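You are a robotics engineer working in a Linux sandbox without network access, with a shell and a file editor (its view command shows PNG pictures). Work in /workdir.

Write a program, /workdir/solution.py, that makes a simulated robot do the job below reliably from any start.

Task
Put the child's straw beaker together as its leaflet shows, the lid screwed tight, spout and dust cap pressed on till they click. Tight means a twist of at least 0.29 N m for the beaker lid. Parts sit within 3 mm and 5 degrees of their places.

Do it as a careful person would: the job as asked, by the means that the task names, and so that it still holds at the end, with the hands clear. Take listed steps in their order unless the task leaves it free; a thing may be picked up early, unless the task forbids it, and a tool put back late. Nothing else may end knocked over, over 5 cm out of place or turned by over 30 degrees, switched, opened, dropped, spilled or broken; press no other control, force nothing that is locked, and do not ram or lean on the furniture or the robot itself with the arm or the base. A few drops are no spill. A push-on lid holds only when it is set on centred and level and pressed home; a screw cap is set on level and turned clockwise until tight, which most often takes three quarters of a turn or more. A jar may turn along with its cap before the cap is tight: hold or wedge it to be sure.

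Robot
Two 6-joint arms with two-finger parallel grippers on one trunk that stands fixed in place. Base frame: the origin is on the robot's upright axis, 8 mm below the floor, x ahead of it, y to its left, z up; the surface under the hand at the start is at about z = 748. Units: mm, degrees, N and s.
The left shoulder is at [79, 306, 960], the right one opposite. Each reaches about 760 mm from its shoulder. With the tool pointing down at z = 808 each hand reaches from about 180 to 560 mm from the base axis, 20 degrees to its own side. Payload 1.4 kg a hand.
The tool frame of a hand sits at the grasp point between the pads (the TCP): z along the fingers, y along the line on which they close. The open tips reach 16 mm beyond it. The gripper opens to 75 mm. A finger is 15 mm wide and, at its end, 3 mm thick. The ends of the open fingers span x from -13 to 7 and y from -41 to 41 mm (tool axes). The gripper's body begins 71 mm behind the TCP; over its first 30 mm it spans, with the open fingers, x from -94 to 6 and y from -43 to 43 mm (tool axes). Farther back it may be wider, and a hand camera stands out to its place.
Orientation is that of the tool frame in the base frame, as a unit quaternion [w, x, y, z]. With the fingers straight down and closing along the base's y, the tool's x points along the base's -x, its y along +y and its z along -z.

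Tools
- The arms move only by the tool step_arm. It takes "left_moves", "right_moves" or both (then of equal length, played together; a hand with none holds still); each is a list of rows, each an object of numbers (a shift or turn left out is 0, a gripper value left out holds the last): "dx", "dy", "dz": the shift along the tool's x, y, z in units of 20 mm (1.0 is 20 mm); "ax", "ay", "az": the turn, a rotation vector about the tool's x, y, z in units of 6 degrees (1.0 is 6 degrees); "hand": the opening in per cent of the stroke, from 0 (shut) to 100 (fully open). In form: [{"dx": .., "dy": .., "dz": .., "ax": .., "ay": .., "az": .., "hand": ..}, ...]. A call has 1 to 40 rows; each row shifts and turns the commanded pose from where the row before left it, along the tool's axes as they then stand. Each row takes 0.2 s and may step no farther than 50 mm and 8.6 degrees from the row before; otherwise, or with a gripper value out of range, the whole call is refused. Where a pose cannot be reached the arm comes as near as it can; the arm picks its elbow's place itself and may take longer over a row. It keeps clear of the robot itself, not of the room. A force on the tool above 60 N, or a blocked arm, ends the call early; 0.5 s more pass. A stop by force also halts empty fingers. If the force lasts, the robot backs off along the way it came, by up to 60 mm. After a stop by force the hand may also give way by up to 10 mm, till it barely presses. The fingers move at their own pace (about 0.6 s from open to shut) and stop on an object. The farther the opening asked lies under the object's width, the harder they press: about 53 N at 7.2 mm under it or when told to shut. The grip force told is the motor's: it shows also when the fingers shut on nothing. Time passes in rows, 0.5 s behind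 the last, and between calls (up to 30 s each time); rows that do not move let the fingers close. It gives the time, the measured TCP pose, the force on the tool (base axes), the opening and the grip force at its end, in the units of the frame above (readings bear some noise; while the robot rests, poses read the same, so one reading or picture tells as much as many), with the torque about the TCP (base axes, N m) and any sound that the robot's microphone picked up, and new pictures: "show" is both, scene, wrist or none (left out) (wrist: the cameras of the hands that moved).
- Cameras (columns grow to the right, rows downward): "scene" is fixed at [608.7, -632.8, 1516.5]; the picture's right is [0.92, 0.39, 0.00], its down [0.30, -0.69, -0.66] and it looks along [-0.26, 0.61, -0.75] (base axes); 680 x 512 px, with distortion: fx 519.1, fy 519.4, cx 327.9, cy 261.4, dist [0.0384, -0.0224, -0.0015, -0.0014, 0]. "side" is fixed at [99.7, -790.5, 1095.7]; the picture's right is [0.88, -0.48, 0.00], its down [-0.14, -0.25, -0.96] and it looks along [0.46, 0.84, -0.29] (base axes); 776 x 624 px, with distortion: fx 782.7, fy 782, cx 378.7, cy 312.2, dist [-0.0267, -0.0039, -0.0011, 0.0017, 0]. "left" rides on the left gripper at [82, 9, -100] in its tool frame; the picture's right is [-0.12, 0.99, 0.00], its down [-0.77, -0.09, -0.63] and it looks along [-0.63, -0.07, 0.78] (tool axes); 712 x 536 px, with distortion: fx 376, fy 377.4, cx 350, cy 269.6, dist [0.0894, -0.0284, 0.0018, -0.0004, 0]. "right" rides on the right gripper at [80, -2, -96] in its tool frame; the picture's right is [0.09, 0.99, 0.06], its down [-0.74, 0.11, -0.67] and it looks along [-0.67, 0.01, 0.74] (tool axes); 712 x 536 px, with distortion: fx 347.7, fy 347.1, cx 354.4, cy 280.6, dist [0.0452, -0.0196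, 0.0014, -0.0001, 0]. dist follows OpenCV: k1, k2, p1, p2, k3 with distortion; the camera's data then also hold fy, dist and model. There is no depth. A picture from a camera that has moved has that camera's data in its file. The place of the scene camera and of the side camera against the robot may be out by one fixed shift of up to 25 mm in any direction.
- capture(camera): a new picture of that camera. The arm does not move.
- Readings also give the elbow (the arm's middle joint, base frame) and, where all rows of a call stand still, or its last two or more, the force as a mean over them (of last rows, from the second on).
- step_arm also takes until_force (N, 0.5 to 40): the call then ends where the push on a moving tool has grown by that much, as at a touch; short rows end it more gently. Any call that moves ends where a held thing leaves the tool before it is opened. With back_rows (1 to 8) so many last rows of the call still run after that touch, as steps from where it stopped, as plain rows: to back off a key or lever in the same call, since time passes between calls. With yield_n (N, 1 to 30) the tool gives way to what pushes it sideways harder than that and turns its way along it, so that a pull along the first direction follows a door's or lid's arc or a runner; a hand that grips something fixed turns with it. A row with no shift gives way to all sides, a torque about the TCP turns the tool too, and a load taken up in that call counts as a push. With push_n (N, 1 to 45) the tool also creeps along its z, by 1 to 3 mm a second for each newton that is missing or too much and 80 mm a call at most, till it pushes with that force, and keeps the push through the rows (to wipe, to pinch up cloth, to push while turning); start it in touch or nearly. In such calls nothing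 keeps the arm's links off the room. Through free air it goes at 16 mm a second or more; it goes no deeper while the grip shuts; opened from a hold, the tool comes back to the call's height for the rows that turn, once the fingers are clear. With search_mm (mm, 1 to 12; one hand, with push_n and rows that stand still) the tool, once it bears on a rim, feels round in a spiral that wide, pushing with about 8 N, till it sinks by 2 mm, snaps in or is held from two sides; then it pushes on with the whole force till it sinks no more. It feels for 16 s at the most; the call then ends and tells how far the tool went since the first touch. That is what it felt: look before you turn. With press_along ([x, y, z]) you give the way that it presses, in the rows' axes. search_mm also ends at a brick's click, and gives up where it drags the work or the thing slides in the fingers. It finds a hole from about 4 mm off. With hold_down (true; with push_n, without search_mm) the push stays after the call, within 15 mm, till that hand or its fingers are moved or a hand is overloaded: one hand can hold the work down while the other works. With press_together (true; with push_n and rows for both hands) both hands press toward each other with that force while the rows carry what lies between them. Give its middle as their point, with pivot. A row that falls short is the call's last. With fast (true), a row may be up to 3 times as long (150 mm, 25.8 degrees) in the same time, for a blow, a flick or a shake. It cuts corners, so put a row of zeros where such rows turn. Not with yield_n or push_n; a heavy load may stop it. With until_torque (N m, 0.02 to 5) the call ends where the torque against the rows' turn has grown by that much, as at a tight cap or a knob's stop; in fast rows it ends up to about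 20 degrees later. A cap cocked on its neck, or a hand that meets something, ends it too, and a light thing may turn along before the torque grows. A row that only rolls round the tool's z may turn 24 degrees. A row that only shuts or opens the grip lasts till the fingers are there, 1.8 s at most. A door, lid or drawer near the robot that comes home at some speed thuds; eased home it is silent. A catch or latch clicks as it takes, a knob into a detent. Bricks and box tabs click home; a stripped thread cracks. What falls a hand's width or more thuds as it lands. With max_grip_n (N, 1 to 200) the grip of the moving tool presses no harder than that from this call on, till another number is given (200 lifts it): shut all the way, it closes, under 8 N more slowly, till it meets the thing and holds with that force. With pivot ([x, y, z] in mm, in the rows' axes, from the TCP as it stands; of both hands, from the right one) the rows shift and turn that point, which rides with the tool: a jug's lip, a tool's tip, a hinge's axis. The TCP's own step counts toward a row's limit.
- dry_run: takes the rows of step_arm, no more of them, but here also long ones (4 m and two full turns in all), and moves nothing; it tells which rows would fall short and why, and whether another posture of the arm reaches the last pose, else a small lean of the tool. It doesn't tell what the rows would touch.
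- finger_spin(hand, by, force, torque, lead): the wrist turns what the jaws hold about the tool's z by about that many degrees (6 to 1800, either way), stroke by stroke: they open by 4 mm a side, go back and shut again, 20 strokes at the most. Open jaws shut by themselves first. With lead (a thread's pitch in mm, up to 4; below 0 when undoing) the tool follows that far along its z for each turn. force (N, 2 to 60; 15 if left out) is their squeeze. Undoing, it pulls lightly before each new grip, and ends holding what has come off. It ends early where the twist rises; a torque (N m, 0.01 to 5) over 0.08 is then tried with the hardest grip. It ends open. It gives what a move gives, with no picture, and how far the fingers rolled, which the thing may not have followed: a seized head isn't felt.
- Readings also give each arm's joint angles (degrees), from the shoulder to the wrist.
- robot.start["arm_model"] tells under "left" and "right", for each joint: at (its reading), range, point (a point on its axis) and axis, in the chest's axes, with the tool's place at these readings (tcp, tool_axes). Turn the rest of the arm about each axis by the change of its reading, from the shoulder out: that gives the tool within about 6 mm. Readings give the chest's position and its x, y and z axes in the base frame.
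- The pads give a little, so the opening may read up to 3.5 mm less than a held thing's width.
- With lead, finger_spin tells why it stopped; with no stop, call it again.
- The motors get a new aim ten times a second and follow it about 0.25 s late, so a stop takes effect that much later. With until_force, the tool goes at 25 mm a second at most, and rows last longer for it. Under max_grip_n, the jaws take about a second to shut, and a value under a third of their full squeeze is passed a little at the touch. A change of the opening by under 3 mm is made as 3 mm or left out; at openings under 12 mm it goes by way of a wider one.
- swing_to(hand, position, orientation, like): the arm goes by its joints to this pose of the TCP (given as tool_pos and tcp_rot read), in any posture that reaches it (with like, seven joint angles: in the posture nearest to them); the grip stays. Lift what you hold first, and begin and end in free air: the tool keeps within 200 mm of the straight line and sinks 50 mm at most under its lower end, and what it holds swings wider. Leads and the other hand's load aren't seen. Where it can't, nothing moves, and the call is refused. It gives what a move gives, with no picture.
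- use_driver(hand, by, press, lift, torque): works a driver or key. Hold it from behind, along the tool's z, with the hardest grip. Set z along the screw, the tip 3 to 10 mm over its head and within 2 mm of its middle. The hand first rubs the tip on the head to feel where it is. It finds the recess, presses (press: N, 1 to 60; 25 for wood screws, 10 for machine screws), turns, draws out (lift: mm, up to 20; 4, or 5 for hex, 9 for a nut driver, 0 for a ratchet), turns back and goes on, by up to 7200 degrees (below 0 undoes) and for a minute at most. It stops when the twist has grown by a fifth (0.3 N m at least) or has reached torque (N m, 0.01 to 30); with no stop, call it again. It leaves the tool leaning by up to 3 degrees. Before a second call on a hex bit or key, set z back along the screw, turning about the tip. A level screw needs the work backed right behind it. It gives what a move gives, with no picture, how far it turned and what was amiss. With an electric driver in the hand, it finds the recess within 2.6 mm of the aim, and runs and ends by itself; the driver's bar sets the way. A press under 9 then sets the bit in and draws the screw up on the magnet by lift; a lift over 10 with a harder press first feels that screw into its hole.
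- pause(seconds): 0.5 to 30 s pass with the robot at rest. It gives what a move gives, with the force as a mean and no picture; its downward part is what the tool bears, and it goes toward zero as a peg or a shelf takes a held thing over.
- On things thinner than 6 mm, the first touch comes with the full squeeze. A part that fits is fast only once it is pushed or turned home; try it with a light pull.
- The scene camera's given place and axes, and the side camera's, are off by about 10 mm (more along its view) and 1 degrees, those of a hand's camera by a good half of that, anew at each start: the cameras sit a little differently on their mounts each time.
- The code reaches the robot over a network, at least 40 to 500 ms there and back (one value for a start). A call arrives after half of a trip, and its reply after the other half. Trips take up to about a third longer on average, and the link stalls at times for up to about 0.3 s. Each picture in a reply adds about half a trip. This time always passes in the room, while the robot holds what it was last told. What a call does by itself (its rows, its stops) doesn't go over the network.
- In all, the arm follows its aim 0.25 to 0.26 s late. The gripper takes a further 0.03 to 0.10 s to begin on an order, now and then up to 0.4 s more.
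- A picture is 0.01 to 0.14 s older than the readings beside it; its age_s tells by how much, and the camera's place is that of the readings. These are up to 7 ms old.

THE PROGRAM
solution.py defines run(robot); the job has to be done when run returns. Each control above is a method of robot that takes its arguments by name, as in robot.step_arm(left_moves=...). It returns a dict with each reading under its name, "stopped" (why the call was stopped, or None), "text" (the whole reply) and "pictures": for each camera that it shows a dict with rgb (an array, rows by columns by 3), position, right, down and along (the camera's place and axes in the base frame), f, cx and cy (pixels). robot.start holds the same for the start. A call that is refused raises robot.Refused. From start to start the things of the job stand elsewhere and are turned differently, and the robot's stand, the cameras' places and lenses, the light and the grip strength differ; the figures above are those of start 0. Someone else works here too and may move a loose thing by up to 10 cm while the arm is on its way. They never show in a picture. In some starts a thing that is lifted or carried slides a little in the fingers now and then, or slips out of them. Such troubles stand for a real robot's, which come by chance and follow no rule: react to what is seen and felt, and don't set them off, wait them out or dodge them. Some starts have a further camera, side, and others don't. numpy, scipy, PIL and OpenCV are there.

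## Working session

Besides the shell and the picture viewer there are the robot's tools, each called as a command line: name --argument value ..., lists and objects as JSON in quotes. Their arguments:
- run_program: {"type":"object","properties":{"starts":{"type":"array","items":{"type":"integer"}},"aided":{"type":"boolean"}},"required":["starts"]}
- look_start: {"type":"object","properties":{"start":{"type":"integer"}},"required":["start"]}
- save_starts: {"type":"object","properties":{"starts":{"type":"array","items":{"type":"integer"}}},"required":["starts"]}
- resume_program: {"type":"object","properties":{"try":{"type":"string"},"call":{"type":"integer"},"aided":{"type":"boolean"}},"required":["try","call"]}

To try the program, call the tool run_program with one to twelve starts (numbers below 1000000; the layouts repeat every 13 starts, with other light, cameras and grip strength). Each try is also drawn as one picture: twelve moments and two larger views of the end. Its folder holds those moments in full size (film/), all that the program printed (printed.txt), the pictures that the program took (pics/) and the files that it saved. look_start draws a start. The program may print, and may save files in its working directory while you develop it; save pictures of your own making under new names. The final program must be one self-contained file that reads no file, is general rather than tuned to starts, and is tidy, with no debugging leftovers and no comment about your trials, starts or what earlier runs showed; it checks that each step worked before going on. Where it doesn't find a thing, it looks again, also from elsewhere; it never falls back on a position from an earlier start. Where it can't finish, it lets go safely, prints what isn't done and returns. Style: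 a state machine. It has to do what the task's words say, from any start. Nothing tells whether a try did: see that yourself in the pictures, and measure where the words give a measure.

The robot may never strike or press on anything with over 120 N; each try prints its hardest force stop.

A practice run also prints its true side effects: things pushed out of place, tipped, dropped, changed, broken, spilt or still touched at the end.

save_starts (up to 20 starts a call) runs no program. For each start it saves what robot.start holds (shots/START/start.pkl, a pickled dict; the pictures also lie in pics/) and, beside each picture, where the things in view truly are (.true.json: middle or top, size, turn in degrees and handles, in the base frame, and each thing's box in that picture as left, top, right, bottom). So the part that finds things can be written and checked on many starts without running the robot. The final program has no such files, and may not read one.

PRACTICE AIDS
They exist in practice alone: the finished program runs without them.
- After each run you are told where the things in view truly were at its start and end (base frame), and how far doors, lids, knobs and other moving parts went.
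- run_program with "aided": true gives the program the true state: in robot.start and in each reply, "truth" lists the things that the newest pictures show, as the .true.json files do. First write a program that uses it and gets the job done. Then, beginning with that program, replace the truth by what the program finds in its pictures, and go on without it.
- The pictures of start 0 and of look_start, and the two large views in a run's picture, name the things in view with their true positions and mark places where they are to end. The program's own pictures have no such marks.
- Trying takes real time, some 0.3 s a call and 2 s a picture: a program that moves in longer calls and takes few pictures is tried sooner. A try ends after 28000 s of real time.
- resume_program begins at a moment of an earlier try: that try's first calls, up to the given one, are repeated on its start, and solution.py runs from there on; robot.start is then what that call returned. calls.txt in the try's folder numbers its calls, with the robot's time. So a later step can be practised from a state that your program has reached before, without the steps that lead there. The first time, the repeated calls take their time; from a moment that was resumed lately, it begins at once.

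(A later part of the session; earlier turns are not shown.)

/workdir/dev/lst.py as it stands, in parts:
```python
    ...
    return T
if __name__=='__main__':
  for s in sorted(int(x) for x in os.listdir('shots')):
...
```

```bash
cd /workdir; cat > dev/mont.py <<'E'
import cv2,sys,numpy as np
def mont(files,out,cols=3,w=680,h=520):
    ims=[]
    for f in files:
        im=cv2.imread(f) if isinstance(f,str) else f
        if im is None: continue
        s=min(w/im.shape[1],h/im.shape[0])
        im=cv2.resize(im,None,fx=s,fy=s,interpolation=cv2.INTER_AREA if s<1 else cv2.INTER_CUBIC)
        c=np.zeros((h,w,3),np.uint8); c[:min(h,im.shape[0]),:min(w,im.shape[1])]=im[:h,:w]
        if isinstance(f,str): cv2.putText(c,f[-40:],(4,14),0,0.45,(0,255,255),1)
        ims.append(c)
    while len(ims)%cols: ims.append(np.zeros((h,w,3),np.uint8))
    cv2.imwrite(out,np.vstack([np.hstack(ims[i:i+cols]) for i in range(0,len(ims),cols)]))
if __name__=='__main__':
    mont(sys.argv[5:],sys.argv[1],int(sys.argv[2]),int(sys.argv[3]),int(sys.argv[4]))
E
python3 dev/mont.py v/a.jpg 3 680 512 shots/{2,3,4,5,6,7}/pics/000_scene.png
python3 dev/mont.py v/b.jpg 3 680 512 shots/{8,9,10,11,12,14}/pics/000_scene.png
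python3 dev/mont.py v/c.jpg 3 680 546 shots/{2,3,4,5,6,7}/pics/000_side.png
python3 dev/mont.py v/d.jpg 3 680 546 shots/{8,9,10,11,12,14}/pics/000_side.png
python3 -c "
import cv2
im=cv2.imread('shots/0/pics/000_side.png')[120:480,470:]
cv2.imwrite('v/e.png',cv2.resize(im,None,fx=3.5,fy=3.5,interpolation=cv2.INTER_CUBIC))"
```

```text
(no output)
```

View /workdir/v/a.jpg

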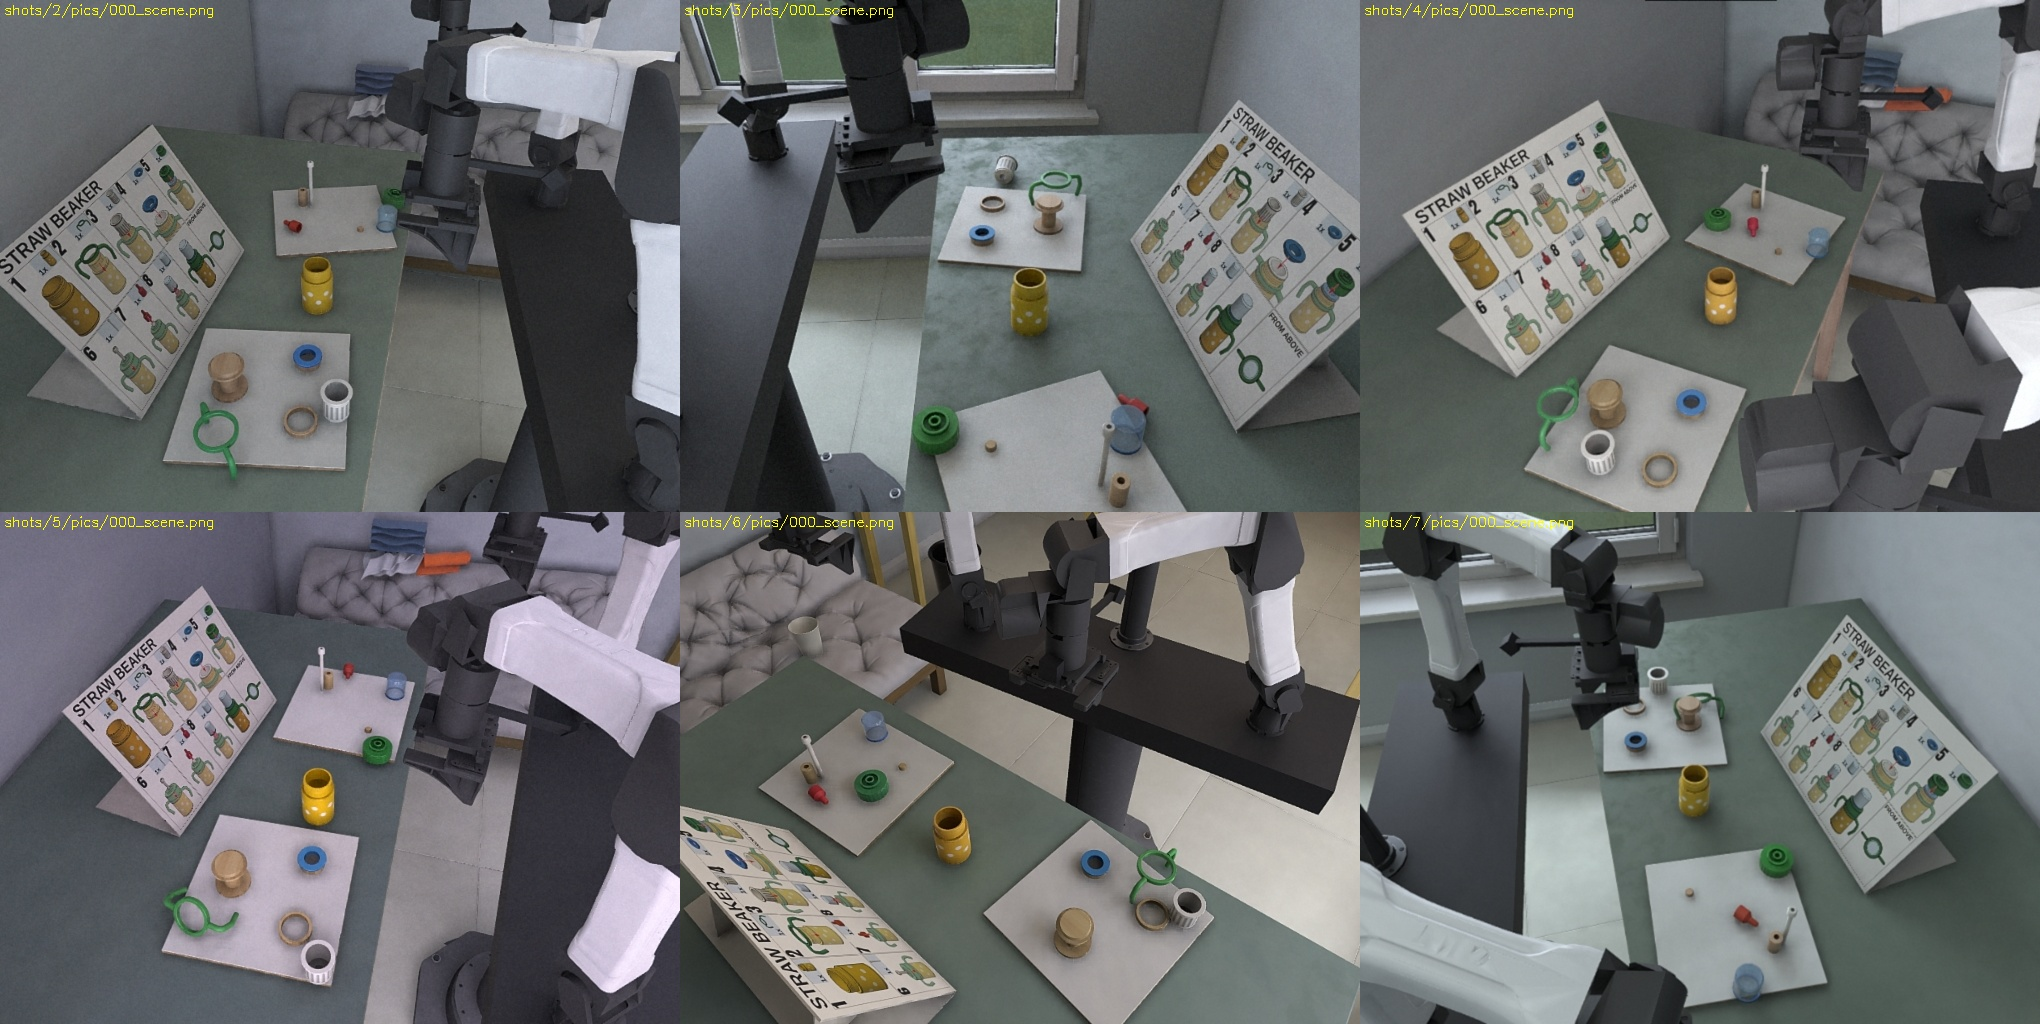

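View /workdir/v/b.jpg

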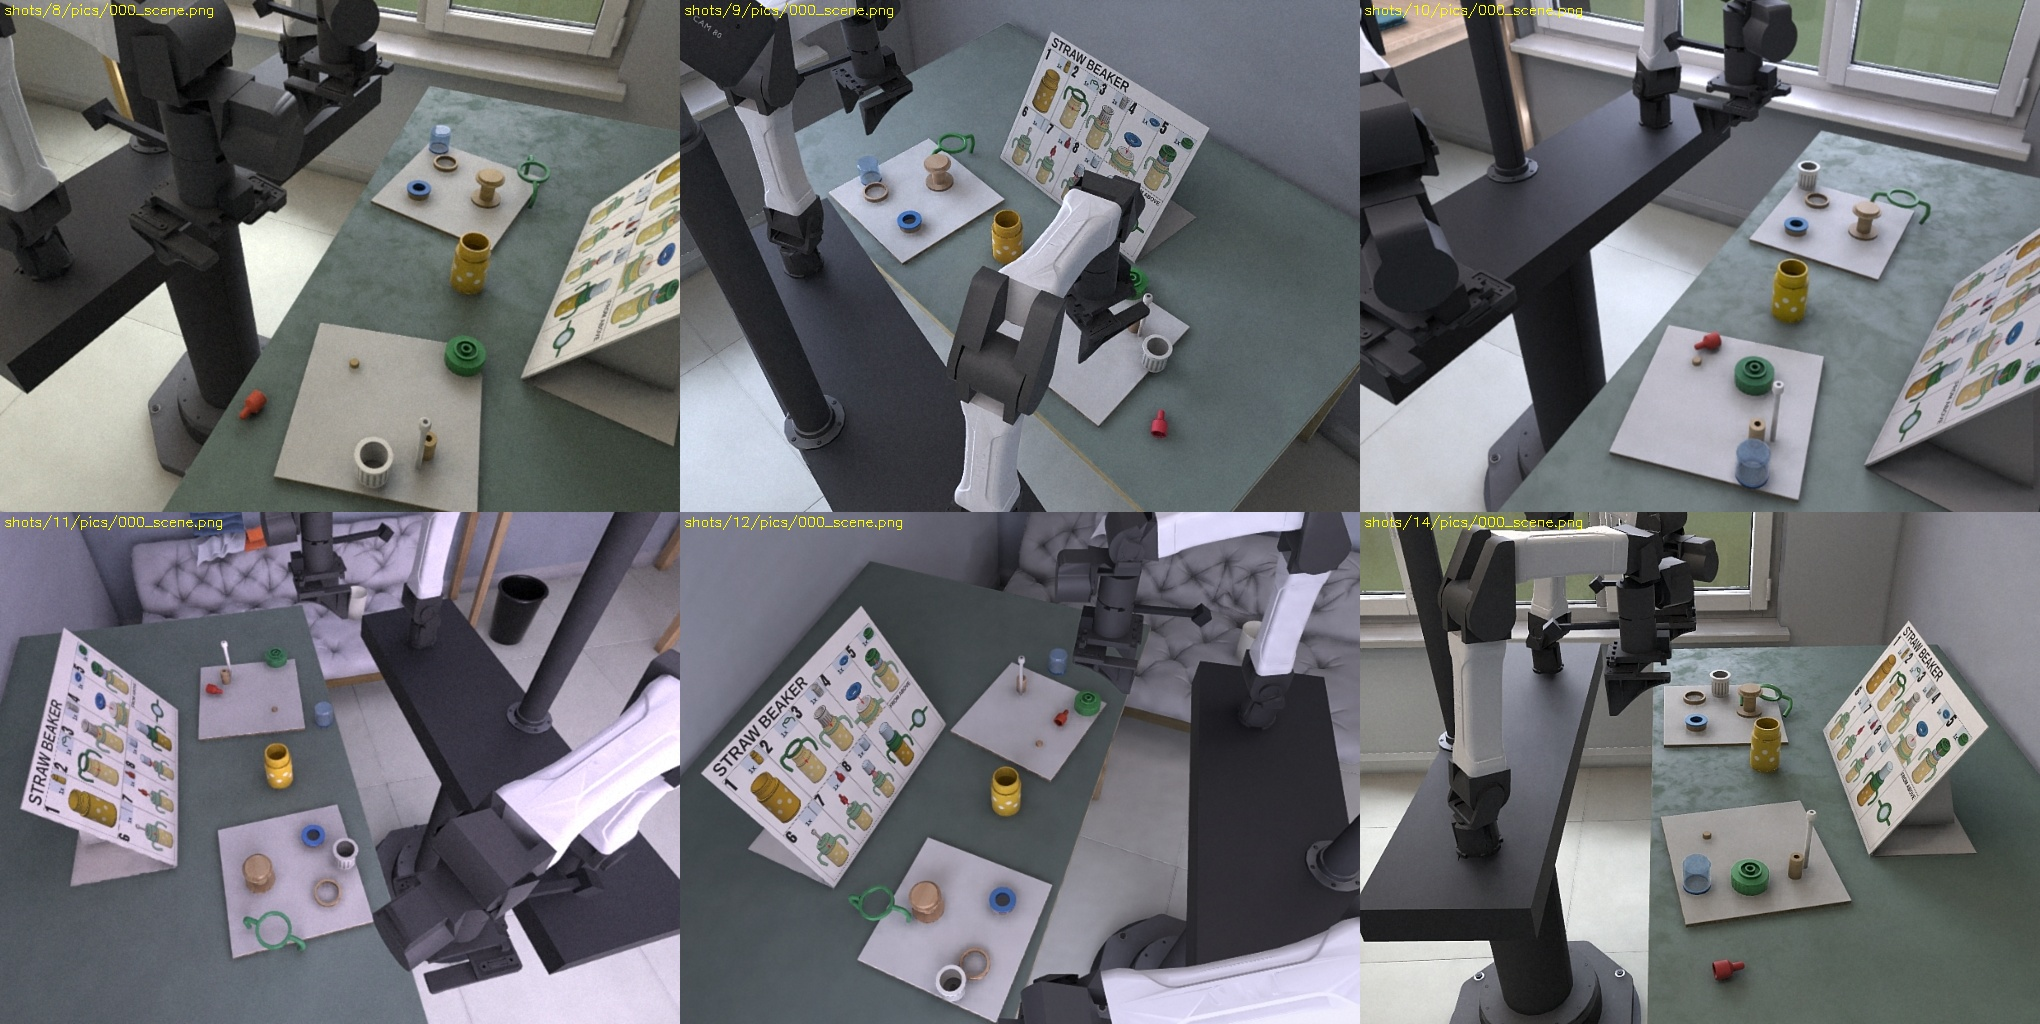

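View /workdir/v/c.jpg

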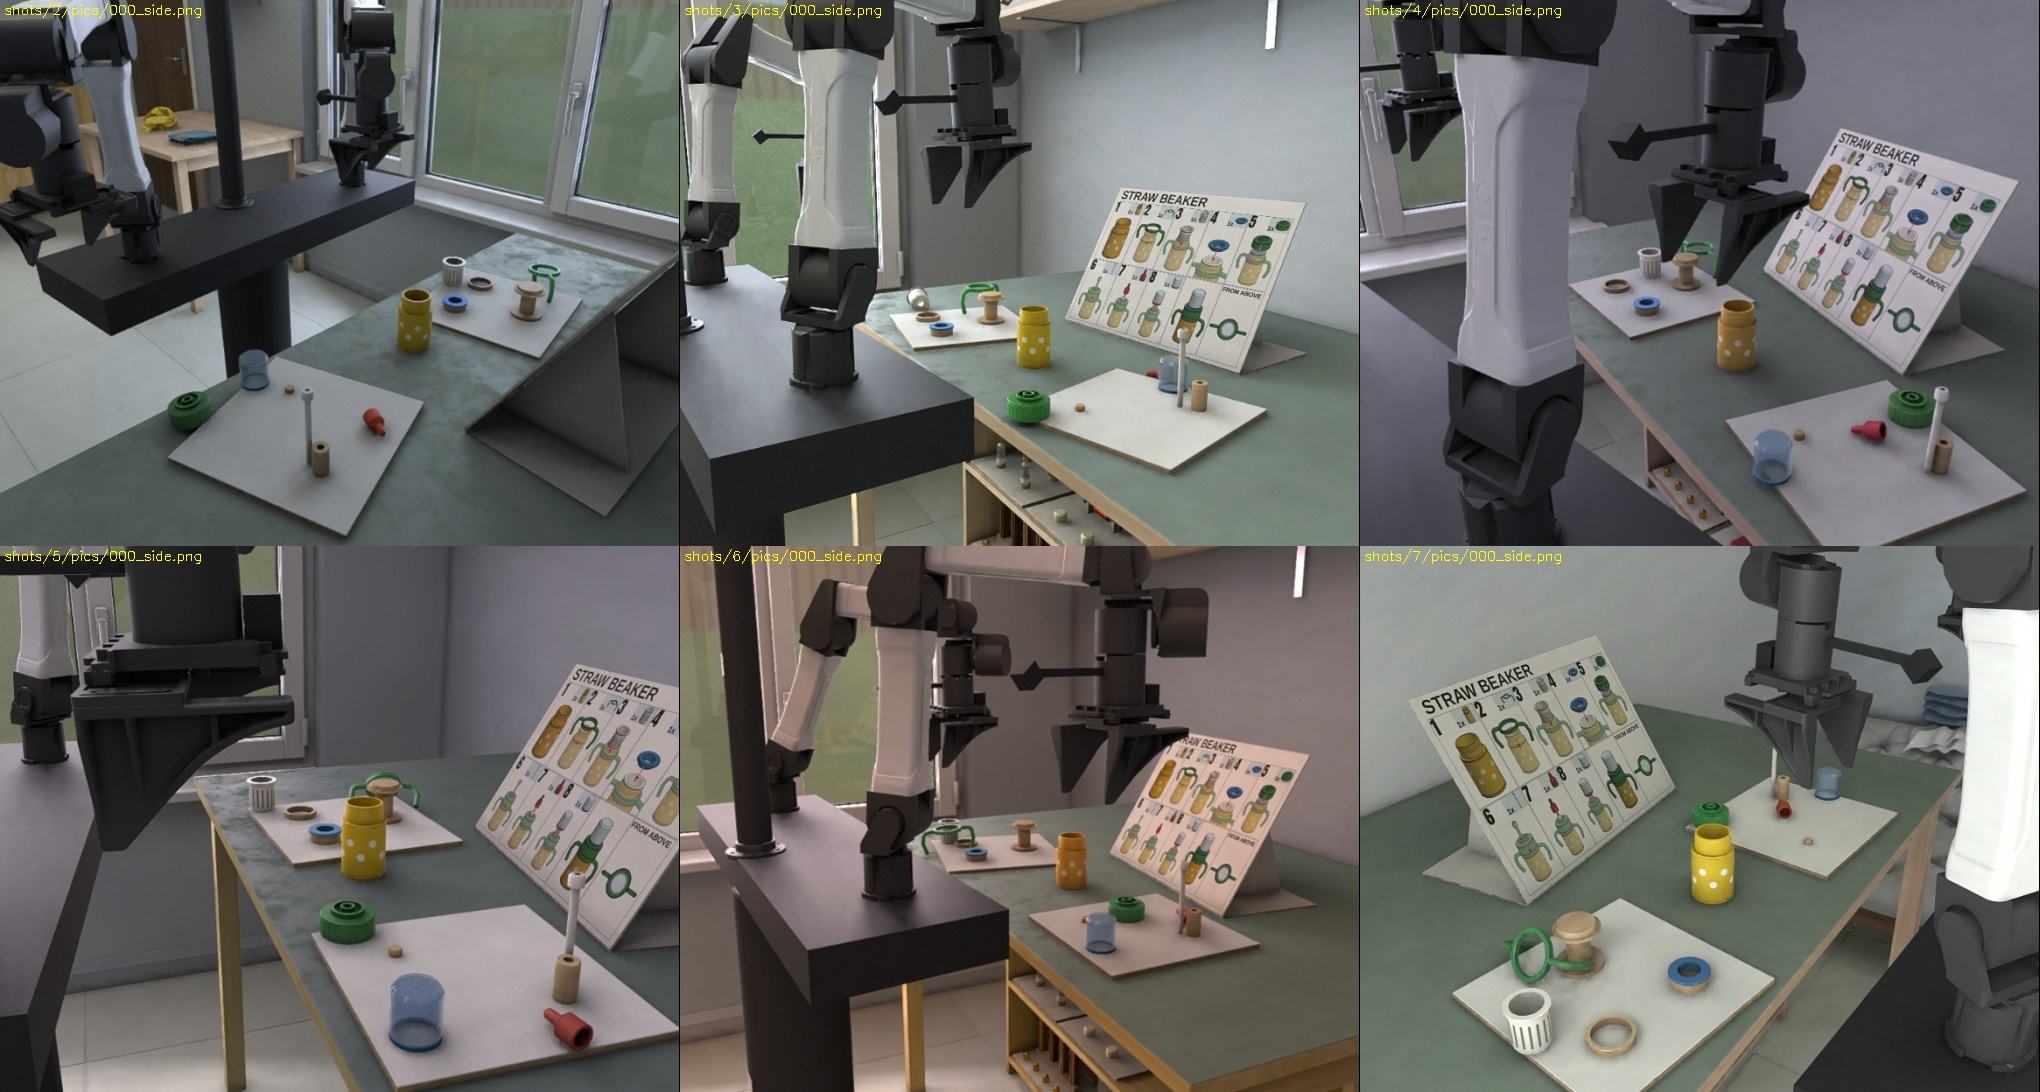

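View /workdir/v/d.jpg

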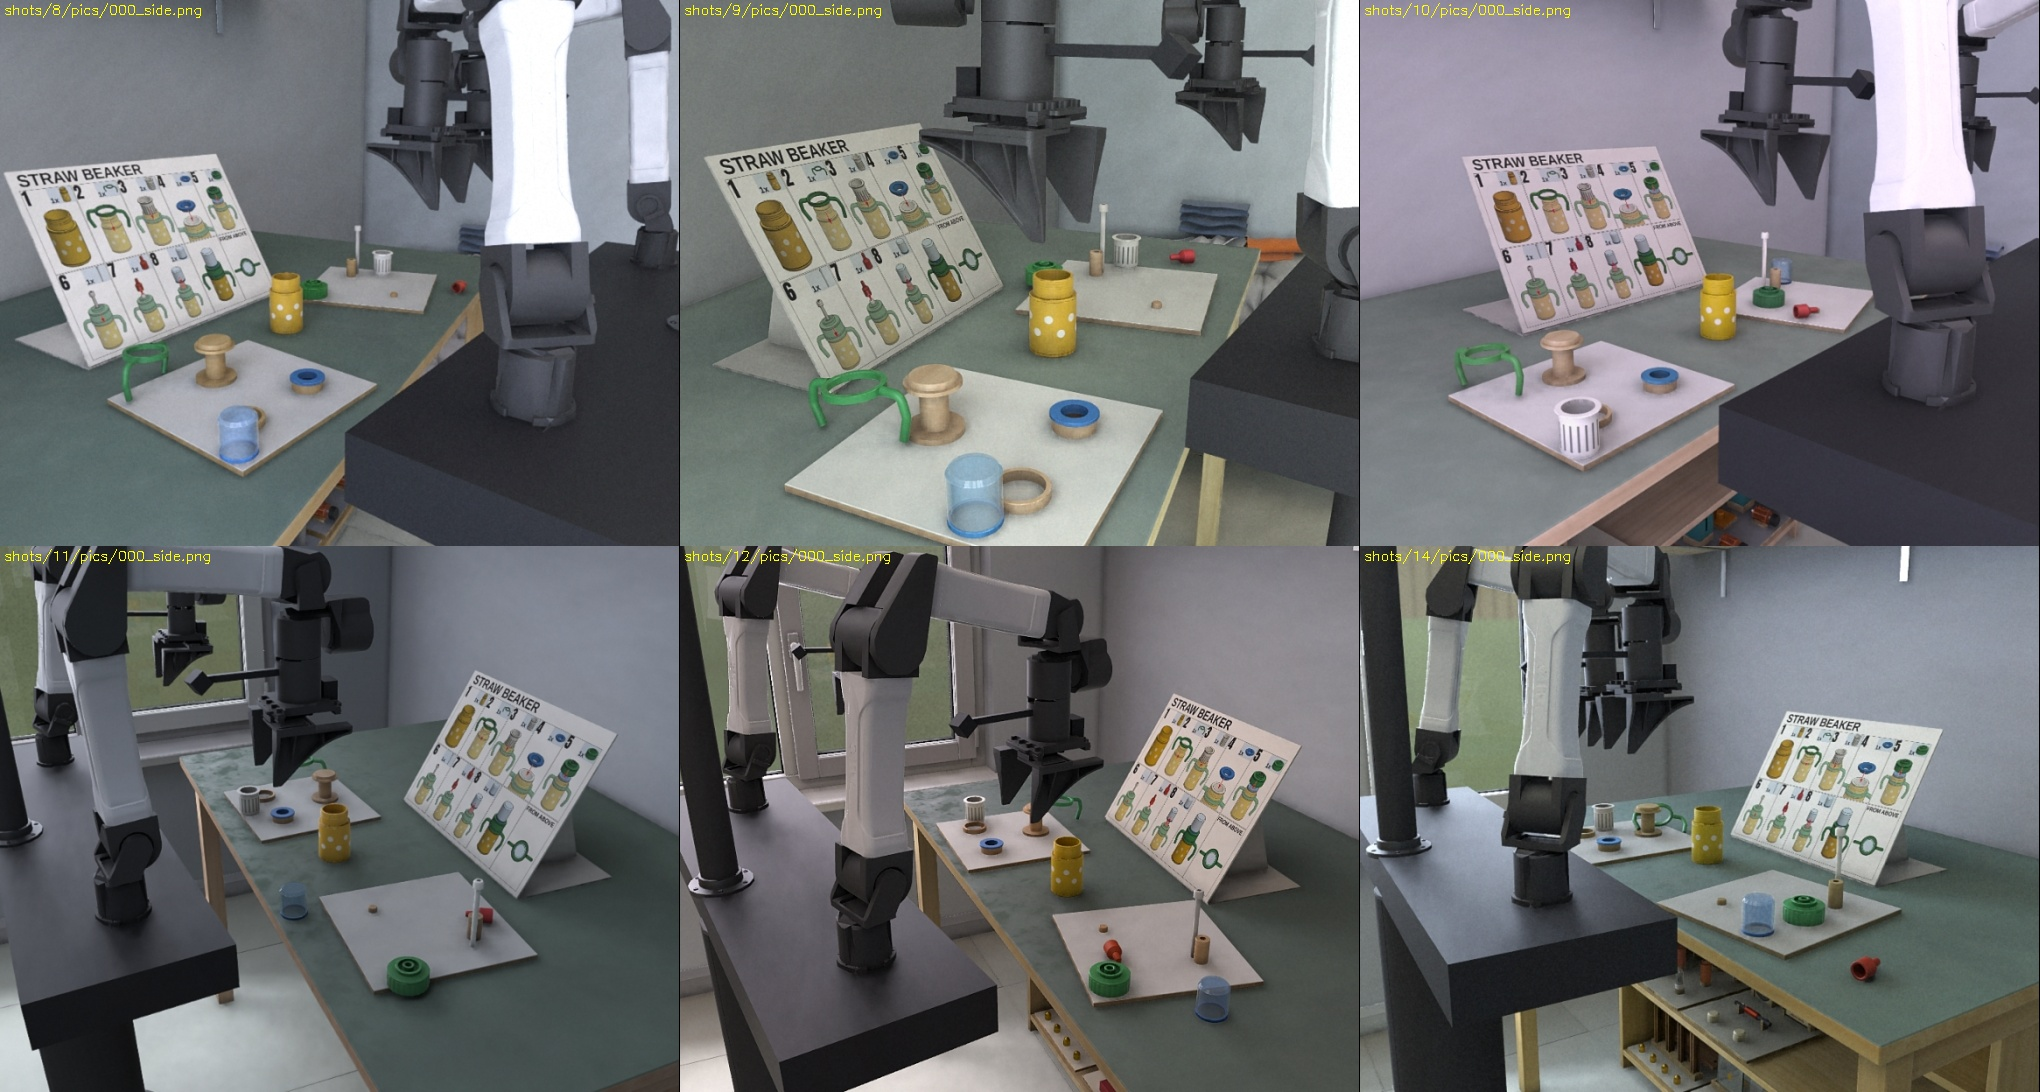

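View /workdir/v/e.png

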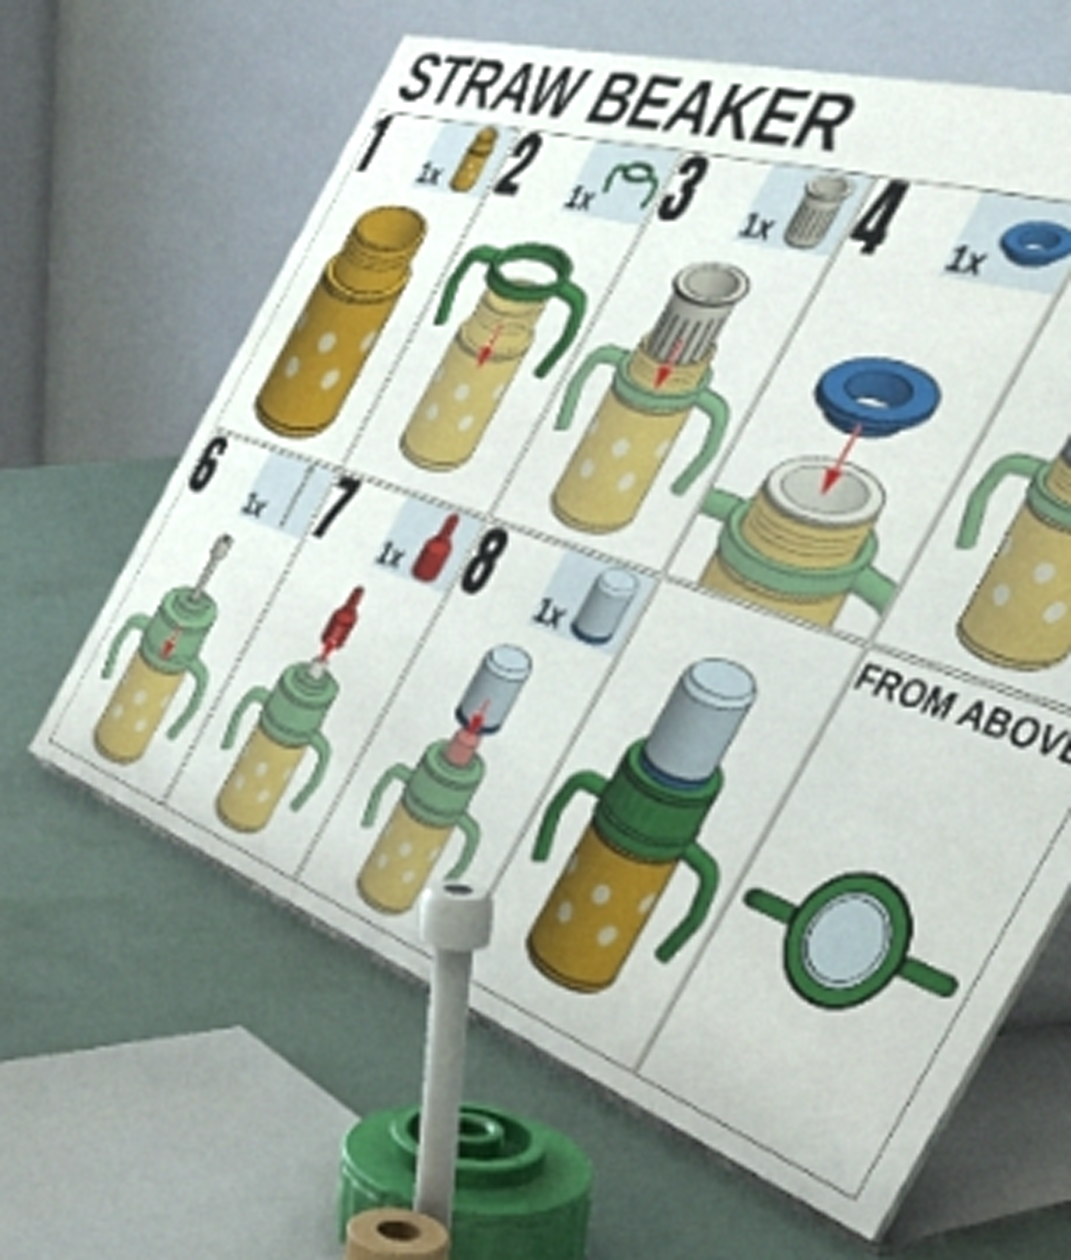

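look_start --start 7

```text
time: 0.0
left_tool_pos: [294.0, 157.5, 992.9]
left_tcp_rot: [0.001, 0.002, 1.0, 0.0]
left_ft_force: [-0.9, 1.2, 0.2]
left_moment: [0.03, -0.02, 0.0]
left_width: 74.9
left_grip_force: 0.0
left_joint angles: [27.2, 8.7, 0.0, 92.3, 78.9, 90.0, 27.0]
left_elbow: [112.8, 272.9, 1220.8]
right_tool_pos: [281.8, -430.9, 990.0]
right_tcp_rot: [-0.003, 0.002, 1.0, -0.005]
right_ft_force: [0.7, -0.6, -0.2]
right_moment: [0.01, 0.0, -0.01]
right_width: 74.9
right_grip_force: 0.1
right_joint angles: [-25.8, 5.4, 0.0, 96.8, 78.0, 90.7, -25.7]
right_elbow: [99.8, -319.0, 1222.9]
chest position: [-0.2, 0.1, 960.0]
chest axes: [[1.0, -0.0004, 0.0], [0.0004, 1.0, 0.0], [0.0, 0.0, 1.0]]
pictures: runs/002_start7/pics/000_scene.png, runs/002_start7/pics/000_right.png, runs/002_start7/pics/000_left.png, runs/002_start7/pics/000_side.png
```

```bash
cd /workdir; python3 dev/mont.py v/a.jpg 3 680 512 shots/{2,3,4}/pics/000_left.png shots/{2,3,4}/pics/000_right.png; python3 - <<'E'
import pickle,os,numpy as np
from scipy.spatial.transform import Rotation as R
np.set_printoptions(precision=2,suppress=True,linewidth=200)
for s in sorted(int(x) for x in os.listdir('shots')):
    try: d=pickle.load(open(f'shots/{s}/start.pkl','rb'))
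    except: continue
    for h in('left','right'):
        q=d[h+'_tcp_rot'];M=R.from_quat(q[1:]+q[:1]).as_matrix();c=d['pictures'][h]
        print(s,h,M.T@(c['position']-d[h+'_tool_pos']),M.T@c['along'],M.T@c['right'],c['f'],c['dist'],d['chest position'])
E
```

```text
0 left [  82.55    8.9  -100.53] [-0.63 -0.07  0.78] [-0.12  0.99 -0.  ] 376.0 [ 0.09 -0.03  0.   -0.    0.  ] [-0.0, 0.0, 959.9]
0 right [ 81.55  -2.09 -94.98] [-0.67  0.01  0.75] [0.09 0.99 0.06] 347.7 [ 0.05 -0.02  0.   -0.    0.  ] [-0.0, 0.0, 959.9]
2 left [  81.11    4.47 -101.35] [-0.66 -0.02  0.75] [-0.01  1.    0.02] 352.5 [ 0.03 -0.01  0.    0.    0.  ] [0.2, -0.0, 960.0]
2 right [  85.5    -1.89 -101.69] [-0.57  0.08  0.82] [ 0.04  1.   -0.07] 334.9 [ 0.01  0.01 -0.    0.    0.  ] [0.2, -0.0, 960.0]
3 left [  80.39    6.87 -100.4 ] [-0.63 -0.04  0.77] [-0.12  0.99 -0.05] 316.4 [ 0.05 -0.02 -0.    0.    0.  ] [0.2, 0.0, 959.9]
3 right [  79.79   -2.92 -100.49] [-0.64  0.09  0.76] [ 0.09  0.99 -0.05] 389.6 [ 0.08 -0.01 -0.   -0.    0.  ] [0.2, 0.0, 959.9]
4 left [  88.8    12.22 -104.65] [-0.57 -0.04  0.82] [-0.04  1.    0.01] 390.3 [ 0.05 -0.02  0.    0.    0.  ] [-0.1, 0.0, 960.0]
4 right [ 79.1  -14.21 -99.16] [-0.65  0.03  0.76] [ 0.01  1.   -0.03] 333.3 [ 0.02  0.01 -0.   -0.    0.  ] [-0.1, 0.0, 960.0]
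5 left [  85.56   11.21 -103.61] [-0.58 -0.11  0.8 ] [-0.19  0.98 -0.01] 394.5 [ 0.06 -0.03 -0.    0.    0.  ] [-0.1, 0.0, 960.0]
5 right [  87.21   -1.41 -104.02] [-0.62  0.11  0.78] [ 0.07  0.99 -0.08] 339.8 [ 0.09 -0.01  0.    0.    0.  ] [-0.1, 0.0, 960.0]
6 left [  80.76   14.37 -100.38] [-0.68 -0.01  0.74] [-0.09  0.99 -0.07] 376.0 [ 0.05 -0.01  0.    0.    0.  ] [0.1, 0.0, 959.9]
6 right [  82.47   -6.94 -101.3 ] [-0.57  0.02  0.82] [0.16 0.98 0.08] 381.2 [ 0.02 -0.03  0.    0.    0.  ] [0.1, 0.0, 959.9]
7 left [  81.25   11.77 -101.06] [-0.57 -0.02  0.82] [-0.01  1.    0.02] 376.5 [ 0.08 -0.01 -0.    0.    0.  ] [-0.2, 0.1, 960.0]
7 right [  86.21   -3.48 -103.86] [-0.56  0.06  0.83] [0.19 0.98 0.05] 300.2 [ 0.09  0.   -0.   -0.    0.  ] [-0.2, 0.1, 960.0]
8 left [  86.05   10.89 -102.8 ] [-0.67  0.    0.74] [0.02 1.   0.01] 367.5 [ 0.02 -0.   -0.   -0.    0.  ] [0.1, -0.1, 960.0]
8 right [ 89.21 -13.01 -98.97] [-0.58  0.06  0.81] [ 0.02  1.   -0.05] 329.7 [ 0.02  0.   -0.    0.    0.  ] [0.1, -0.1, 960.0]
9 left [ 81.18   6.62 -99.73] [-0.61 -0.09  0.79] [-0.13  0.99  0.02] 351.0 [ 0.08 -0.04  0.    0.    0.  ] [0.1, -0.1, 960.0]
9 right [  81.42   -5.46 -101.65] [-0.63  0.01  0.78] [0.08 1.   0.05] 335.4 [ 0.08 -0.01  0.   -0.    0.  ] [0.1, -0.1, 960.0]
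10 left [ 81.52   9.44 -99.61] [-0.67 -0.01  0.74] [-0.06  1.   -0.04] 385.9 [ 0.05 -0.02 -0.   -0.    0.  ] [-0.0, 0.1, 960.1]
10 right [  81.8    -4.17 -100.74] [-0.61  0.11  0.79] [ 0.15  0.99 -0.01] 392.0 [ 0.03 -0.01  0.   -0.    0.  ] [-0.0, 0.1, 960.1]
11 left [  84.95    4.   -104.37] [-0.65  0.01  0.76] [0.01 1.   0.  ] 328.8 [ 0.05 -0.02 -0.   -0.    0.  ] [0.0, 0.0, 960.1]
11 right [  82.89  -13.68 -103.18] [-0.53  0.1   0.84] [ 0.1   0.99 -0.05] 354.4 [ 0.05 -0.01  0.    0.    0.  ] [0.0, 0.0, 960.1]
12 left [  82.48    7.04 -100.89] [-0.54 -0.05  0.84] [-0.06  1.    0.02] 405.2 [ 0.04 -0.01 -0.   -0.    0.  ] [0.1, 0.1, 959.8]
12 right [ 85.23  -6.17 -99.44] [-0.65  0.07  0.76] [0.16 0.99 0.04] 386.1 [ 0.03  0.02 -0.    0.    0.  ] [0.1, 0.1, 959.8]
13 left [  89.06    5.84 -104.88] [-0.61 -0.06  0.79] [-0.13  0.99 -0.02] 322.2 [ 0.02 -0.   -0.   -0.    0.  ] [-0.1, -0.0, 959.9]
13 right [ 82.7   -8.6  -99.96] [-0.6  -0.01  0.8 ] [0.12 0.99 0.1 ] 332.1 [ 0.02 -0.   -0.    0.    0.  ] [-0.1, -0.0, 959.9]
14 left [  80.95    7.7  -101.79] [-0.67 -0.    0.74] [-0.12  0.99 -0.1 ] 321.2 [ 0.06 -0.02 -0.   -0.    0.  ] [0.1, 0.1, 960.0]
14 right [ 82.83 -14.24 -99.42] [-0.61  0.02  0.79] [0.08 1.   0.03] 331.5 [ 0.06 -0.01 -0.    0.    0.  ] [0.1, 0.1, 960.0]
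15 left [  79.91    5.08 -101.54] [-0.62 -0.03  0.79] [-0.12  0.99 -0.05] 368.4 [0.02 0.   0.   0.   0.  ] [0.1, 0.1, 960.1]
15 right [  82.99  -13.39 -101.61] [-0.64  0.01  0.77] [0.1  0.99 0.07] 369.2 [ 0.03 -0.02  0.    0.    0.  ] [0.1, 0.1, 960.1]
16 left [  80.88   12.48 -101.46] [-0.64 -0.01  0.77] [0.   1.   0.01] 350.3 [ 0.06  0.   -0.   -0.    0.  ] [0.1, 0.0, 960.0]
16 right [ 76.59  -5.04 -98.66] [-0.6  0.   0.8] [0.14 0.98 0.1 ] 381.5 [ 0.03 -0.01 -0.   -0.    0.  ] [0.1, 0.0, 960.0]
17 left [  85.02    8.81 -105.13] [-0.64 -0.1   0.77] [-0.16  0.99 -0.  ] 373.4 [ 0.06 -0.02 -0.    0.    0.  ] [0.1, 0.1, 959.9]
17 right [  85.38   -6.17 -103.58] [-0.65  0.07  0.76] [ 0.06  1.   -0.04] 368.4 [ 0.09 -0.03  0.   -0.    0.  ] [0.1, 0.1, 959.9]
18 left [  85.96    5.05 -104.92] [-0.63 -0.11  0.77] [-0.12  0.99  0.05] 352.0 [ 0.02 -0.01  0.   -0.    0.  ] [-0.1, 0.1, 960.0]
18 right [  80.3    -8.53 -101.56] [-0.57  0.11  0.81] [ 0.1   0.99 -0.07] 399.0 [ 0.04 -0.03 -0.   -0.    0.  ] [-0.1, 0.1, 960.0]
19 left [  81.73   11.67 -102.02] [-0.54 -0.02  0.84] [-0.02  1.    0.02] 334.2 [ 0.07 -0.02 -0.    0.    0.  ] [-0.1, 0.1, 960.0]
19 right [  86.51  -12.2  -104.05] [-0.63  0.11  0.77] [ 0.08  0.99 -0.08] 366.0 [ 0.09 -0.01  0.   -0.    0.  ] [-0.1, 0.1, 960.0]
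```

View /workdir/v/a.jpg

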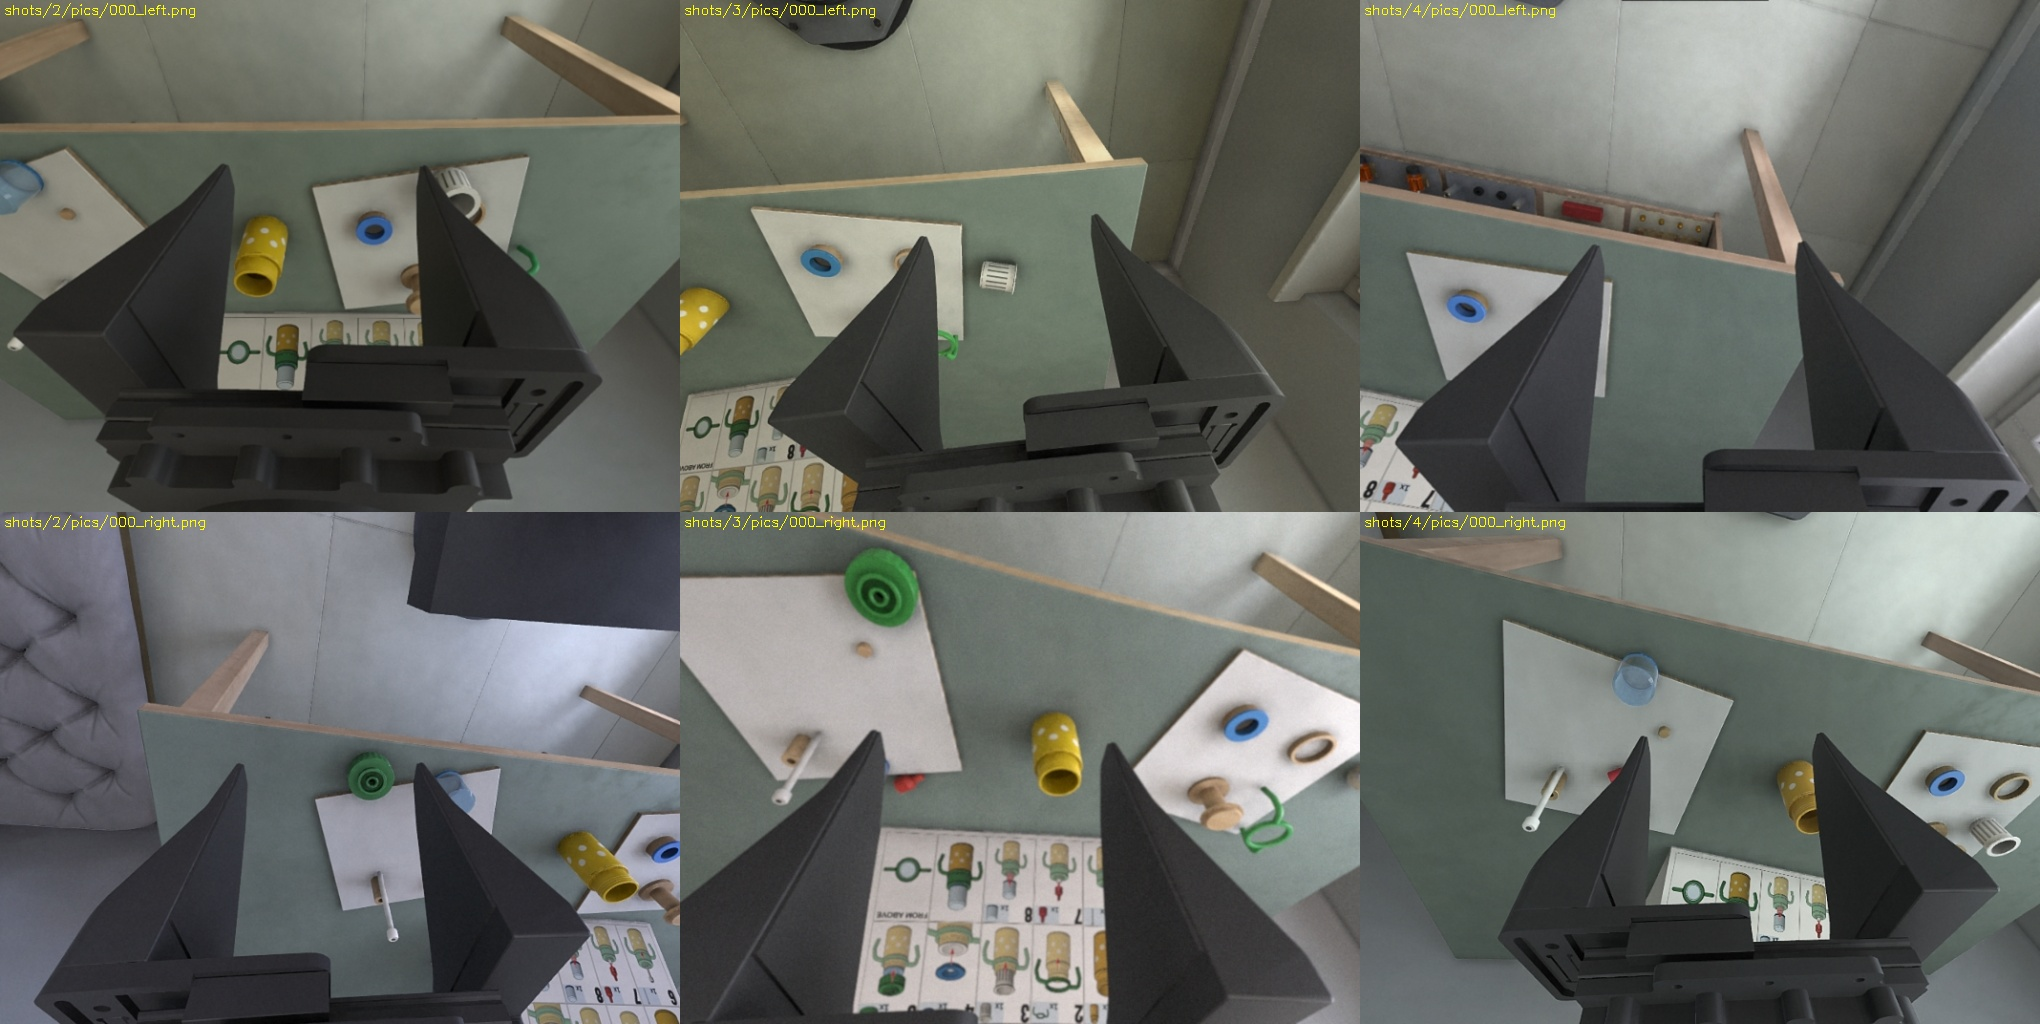

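View /workdir/runs/002_start7/pics/000_side.png

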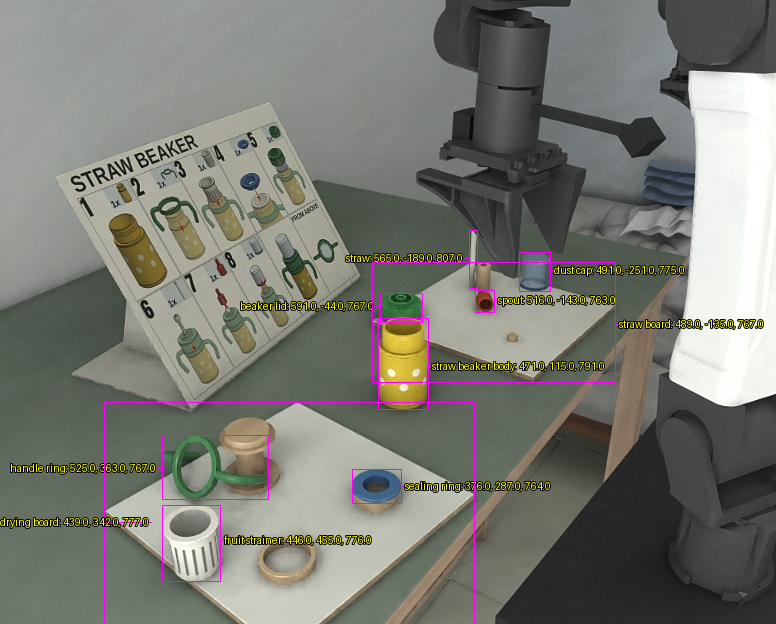

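```bash
cd /workdir; ls runs runs/002_start7 runs/002_start7/pics; python3 -V; python3 -c "
import pkgutil
print(sorted(m.name for m in pkgutil.iter_modules() if 'site-packages' in str(m.module_finder) or 'dist-packages' in str(m.module_finder)))"; which gcc g++ cc; free -g; lscpu | head -20
```

```text
runs:
002_start7

runs/002_start7:
pics

runs/002_start7/pics:
000_left.json
000_left.png
000_right.json
000_right.png
000_scene.json
000_scene.png
000_side.json
000_side.png
Python 3.13.15
['OpenGL', 'PIL', 'absl', 'etils', 'fsspec', 'glfw', 'importlib_resources', 'mujoco', 'numpy', 'scipy', 'typing_extensions', 'zipp']
               total        used        free      shared  buff/cache   available
Mem:               3           0           3           0           0           3
Swap:              0           0           0which: no gcc in (/usr/local/sbin:/usr/local/bin:/usr/sbin:/usr/bin:/sbin:/bin)
which: no g++ in (/usr/local/sbin:/usr/local/bin:/usr/sbin:/usr/bin:/sbin:/bin)
which: no cc in (/usr/local/sbin:/usr/local/bin:/usr/sbin:/usr/bin:/sbin:/bin)
bash: lscpu: command not found
```

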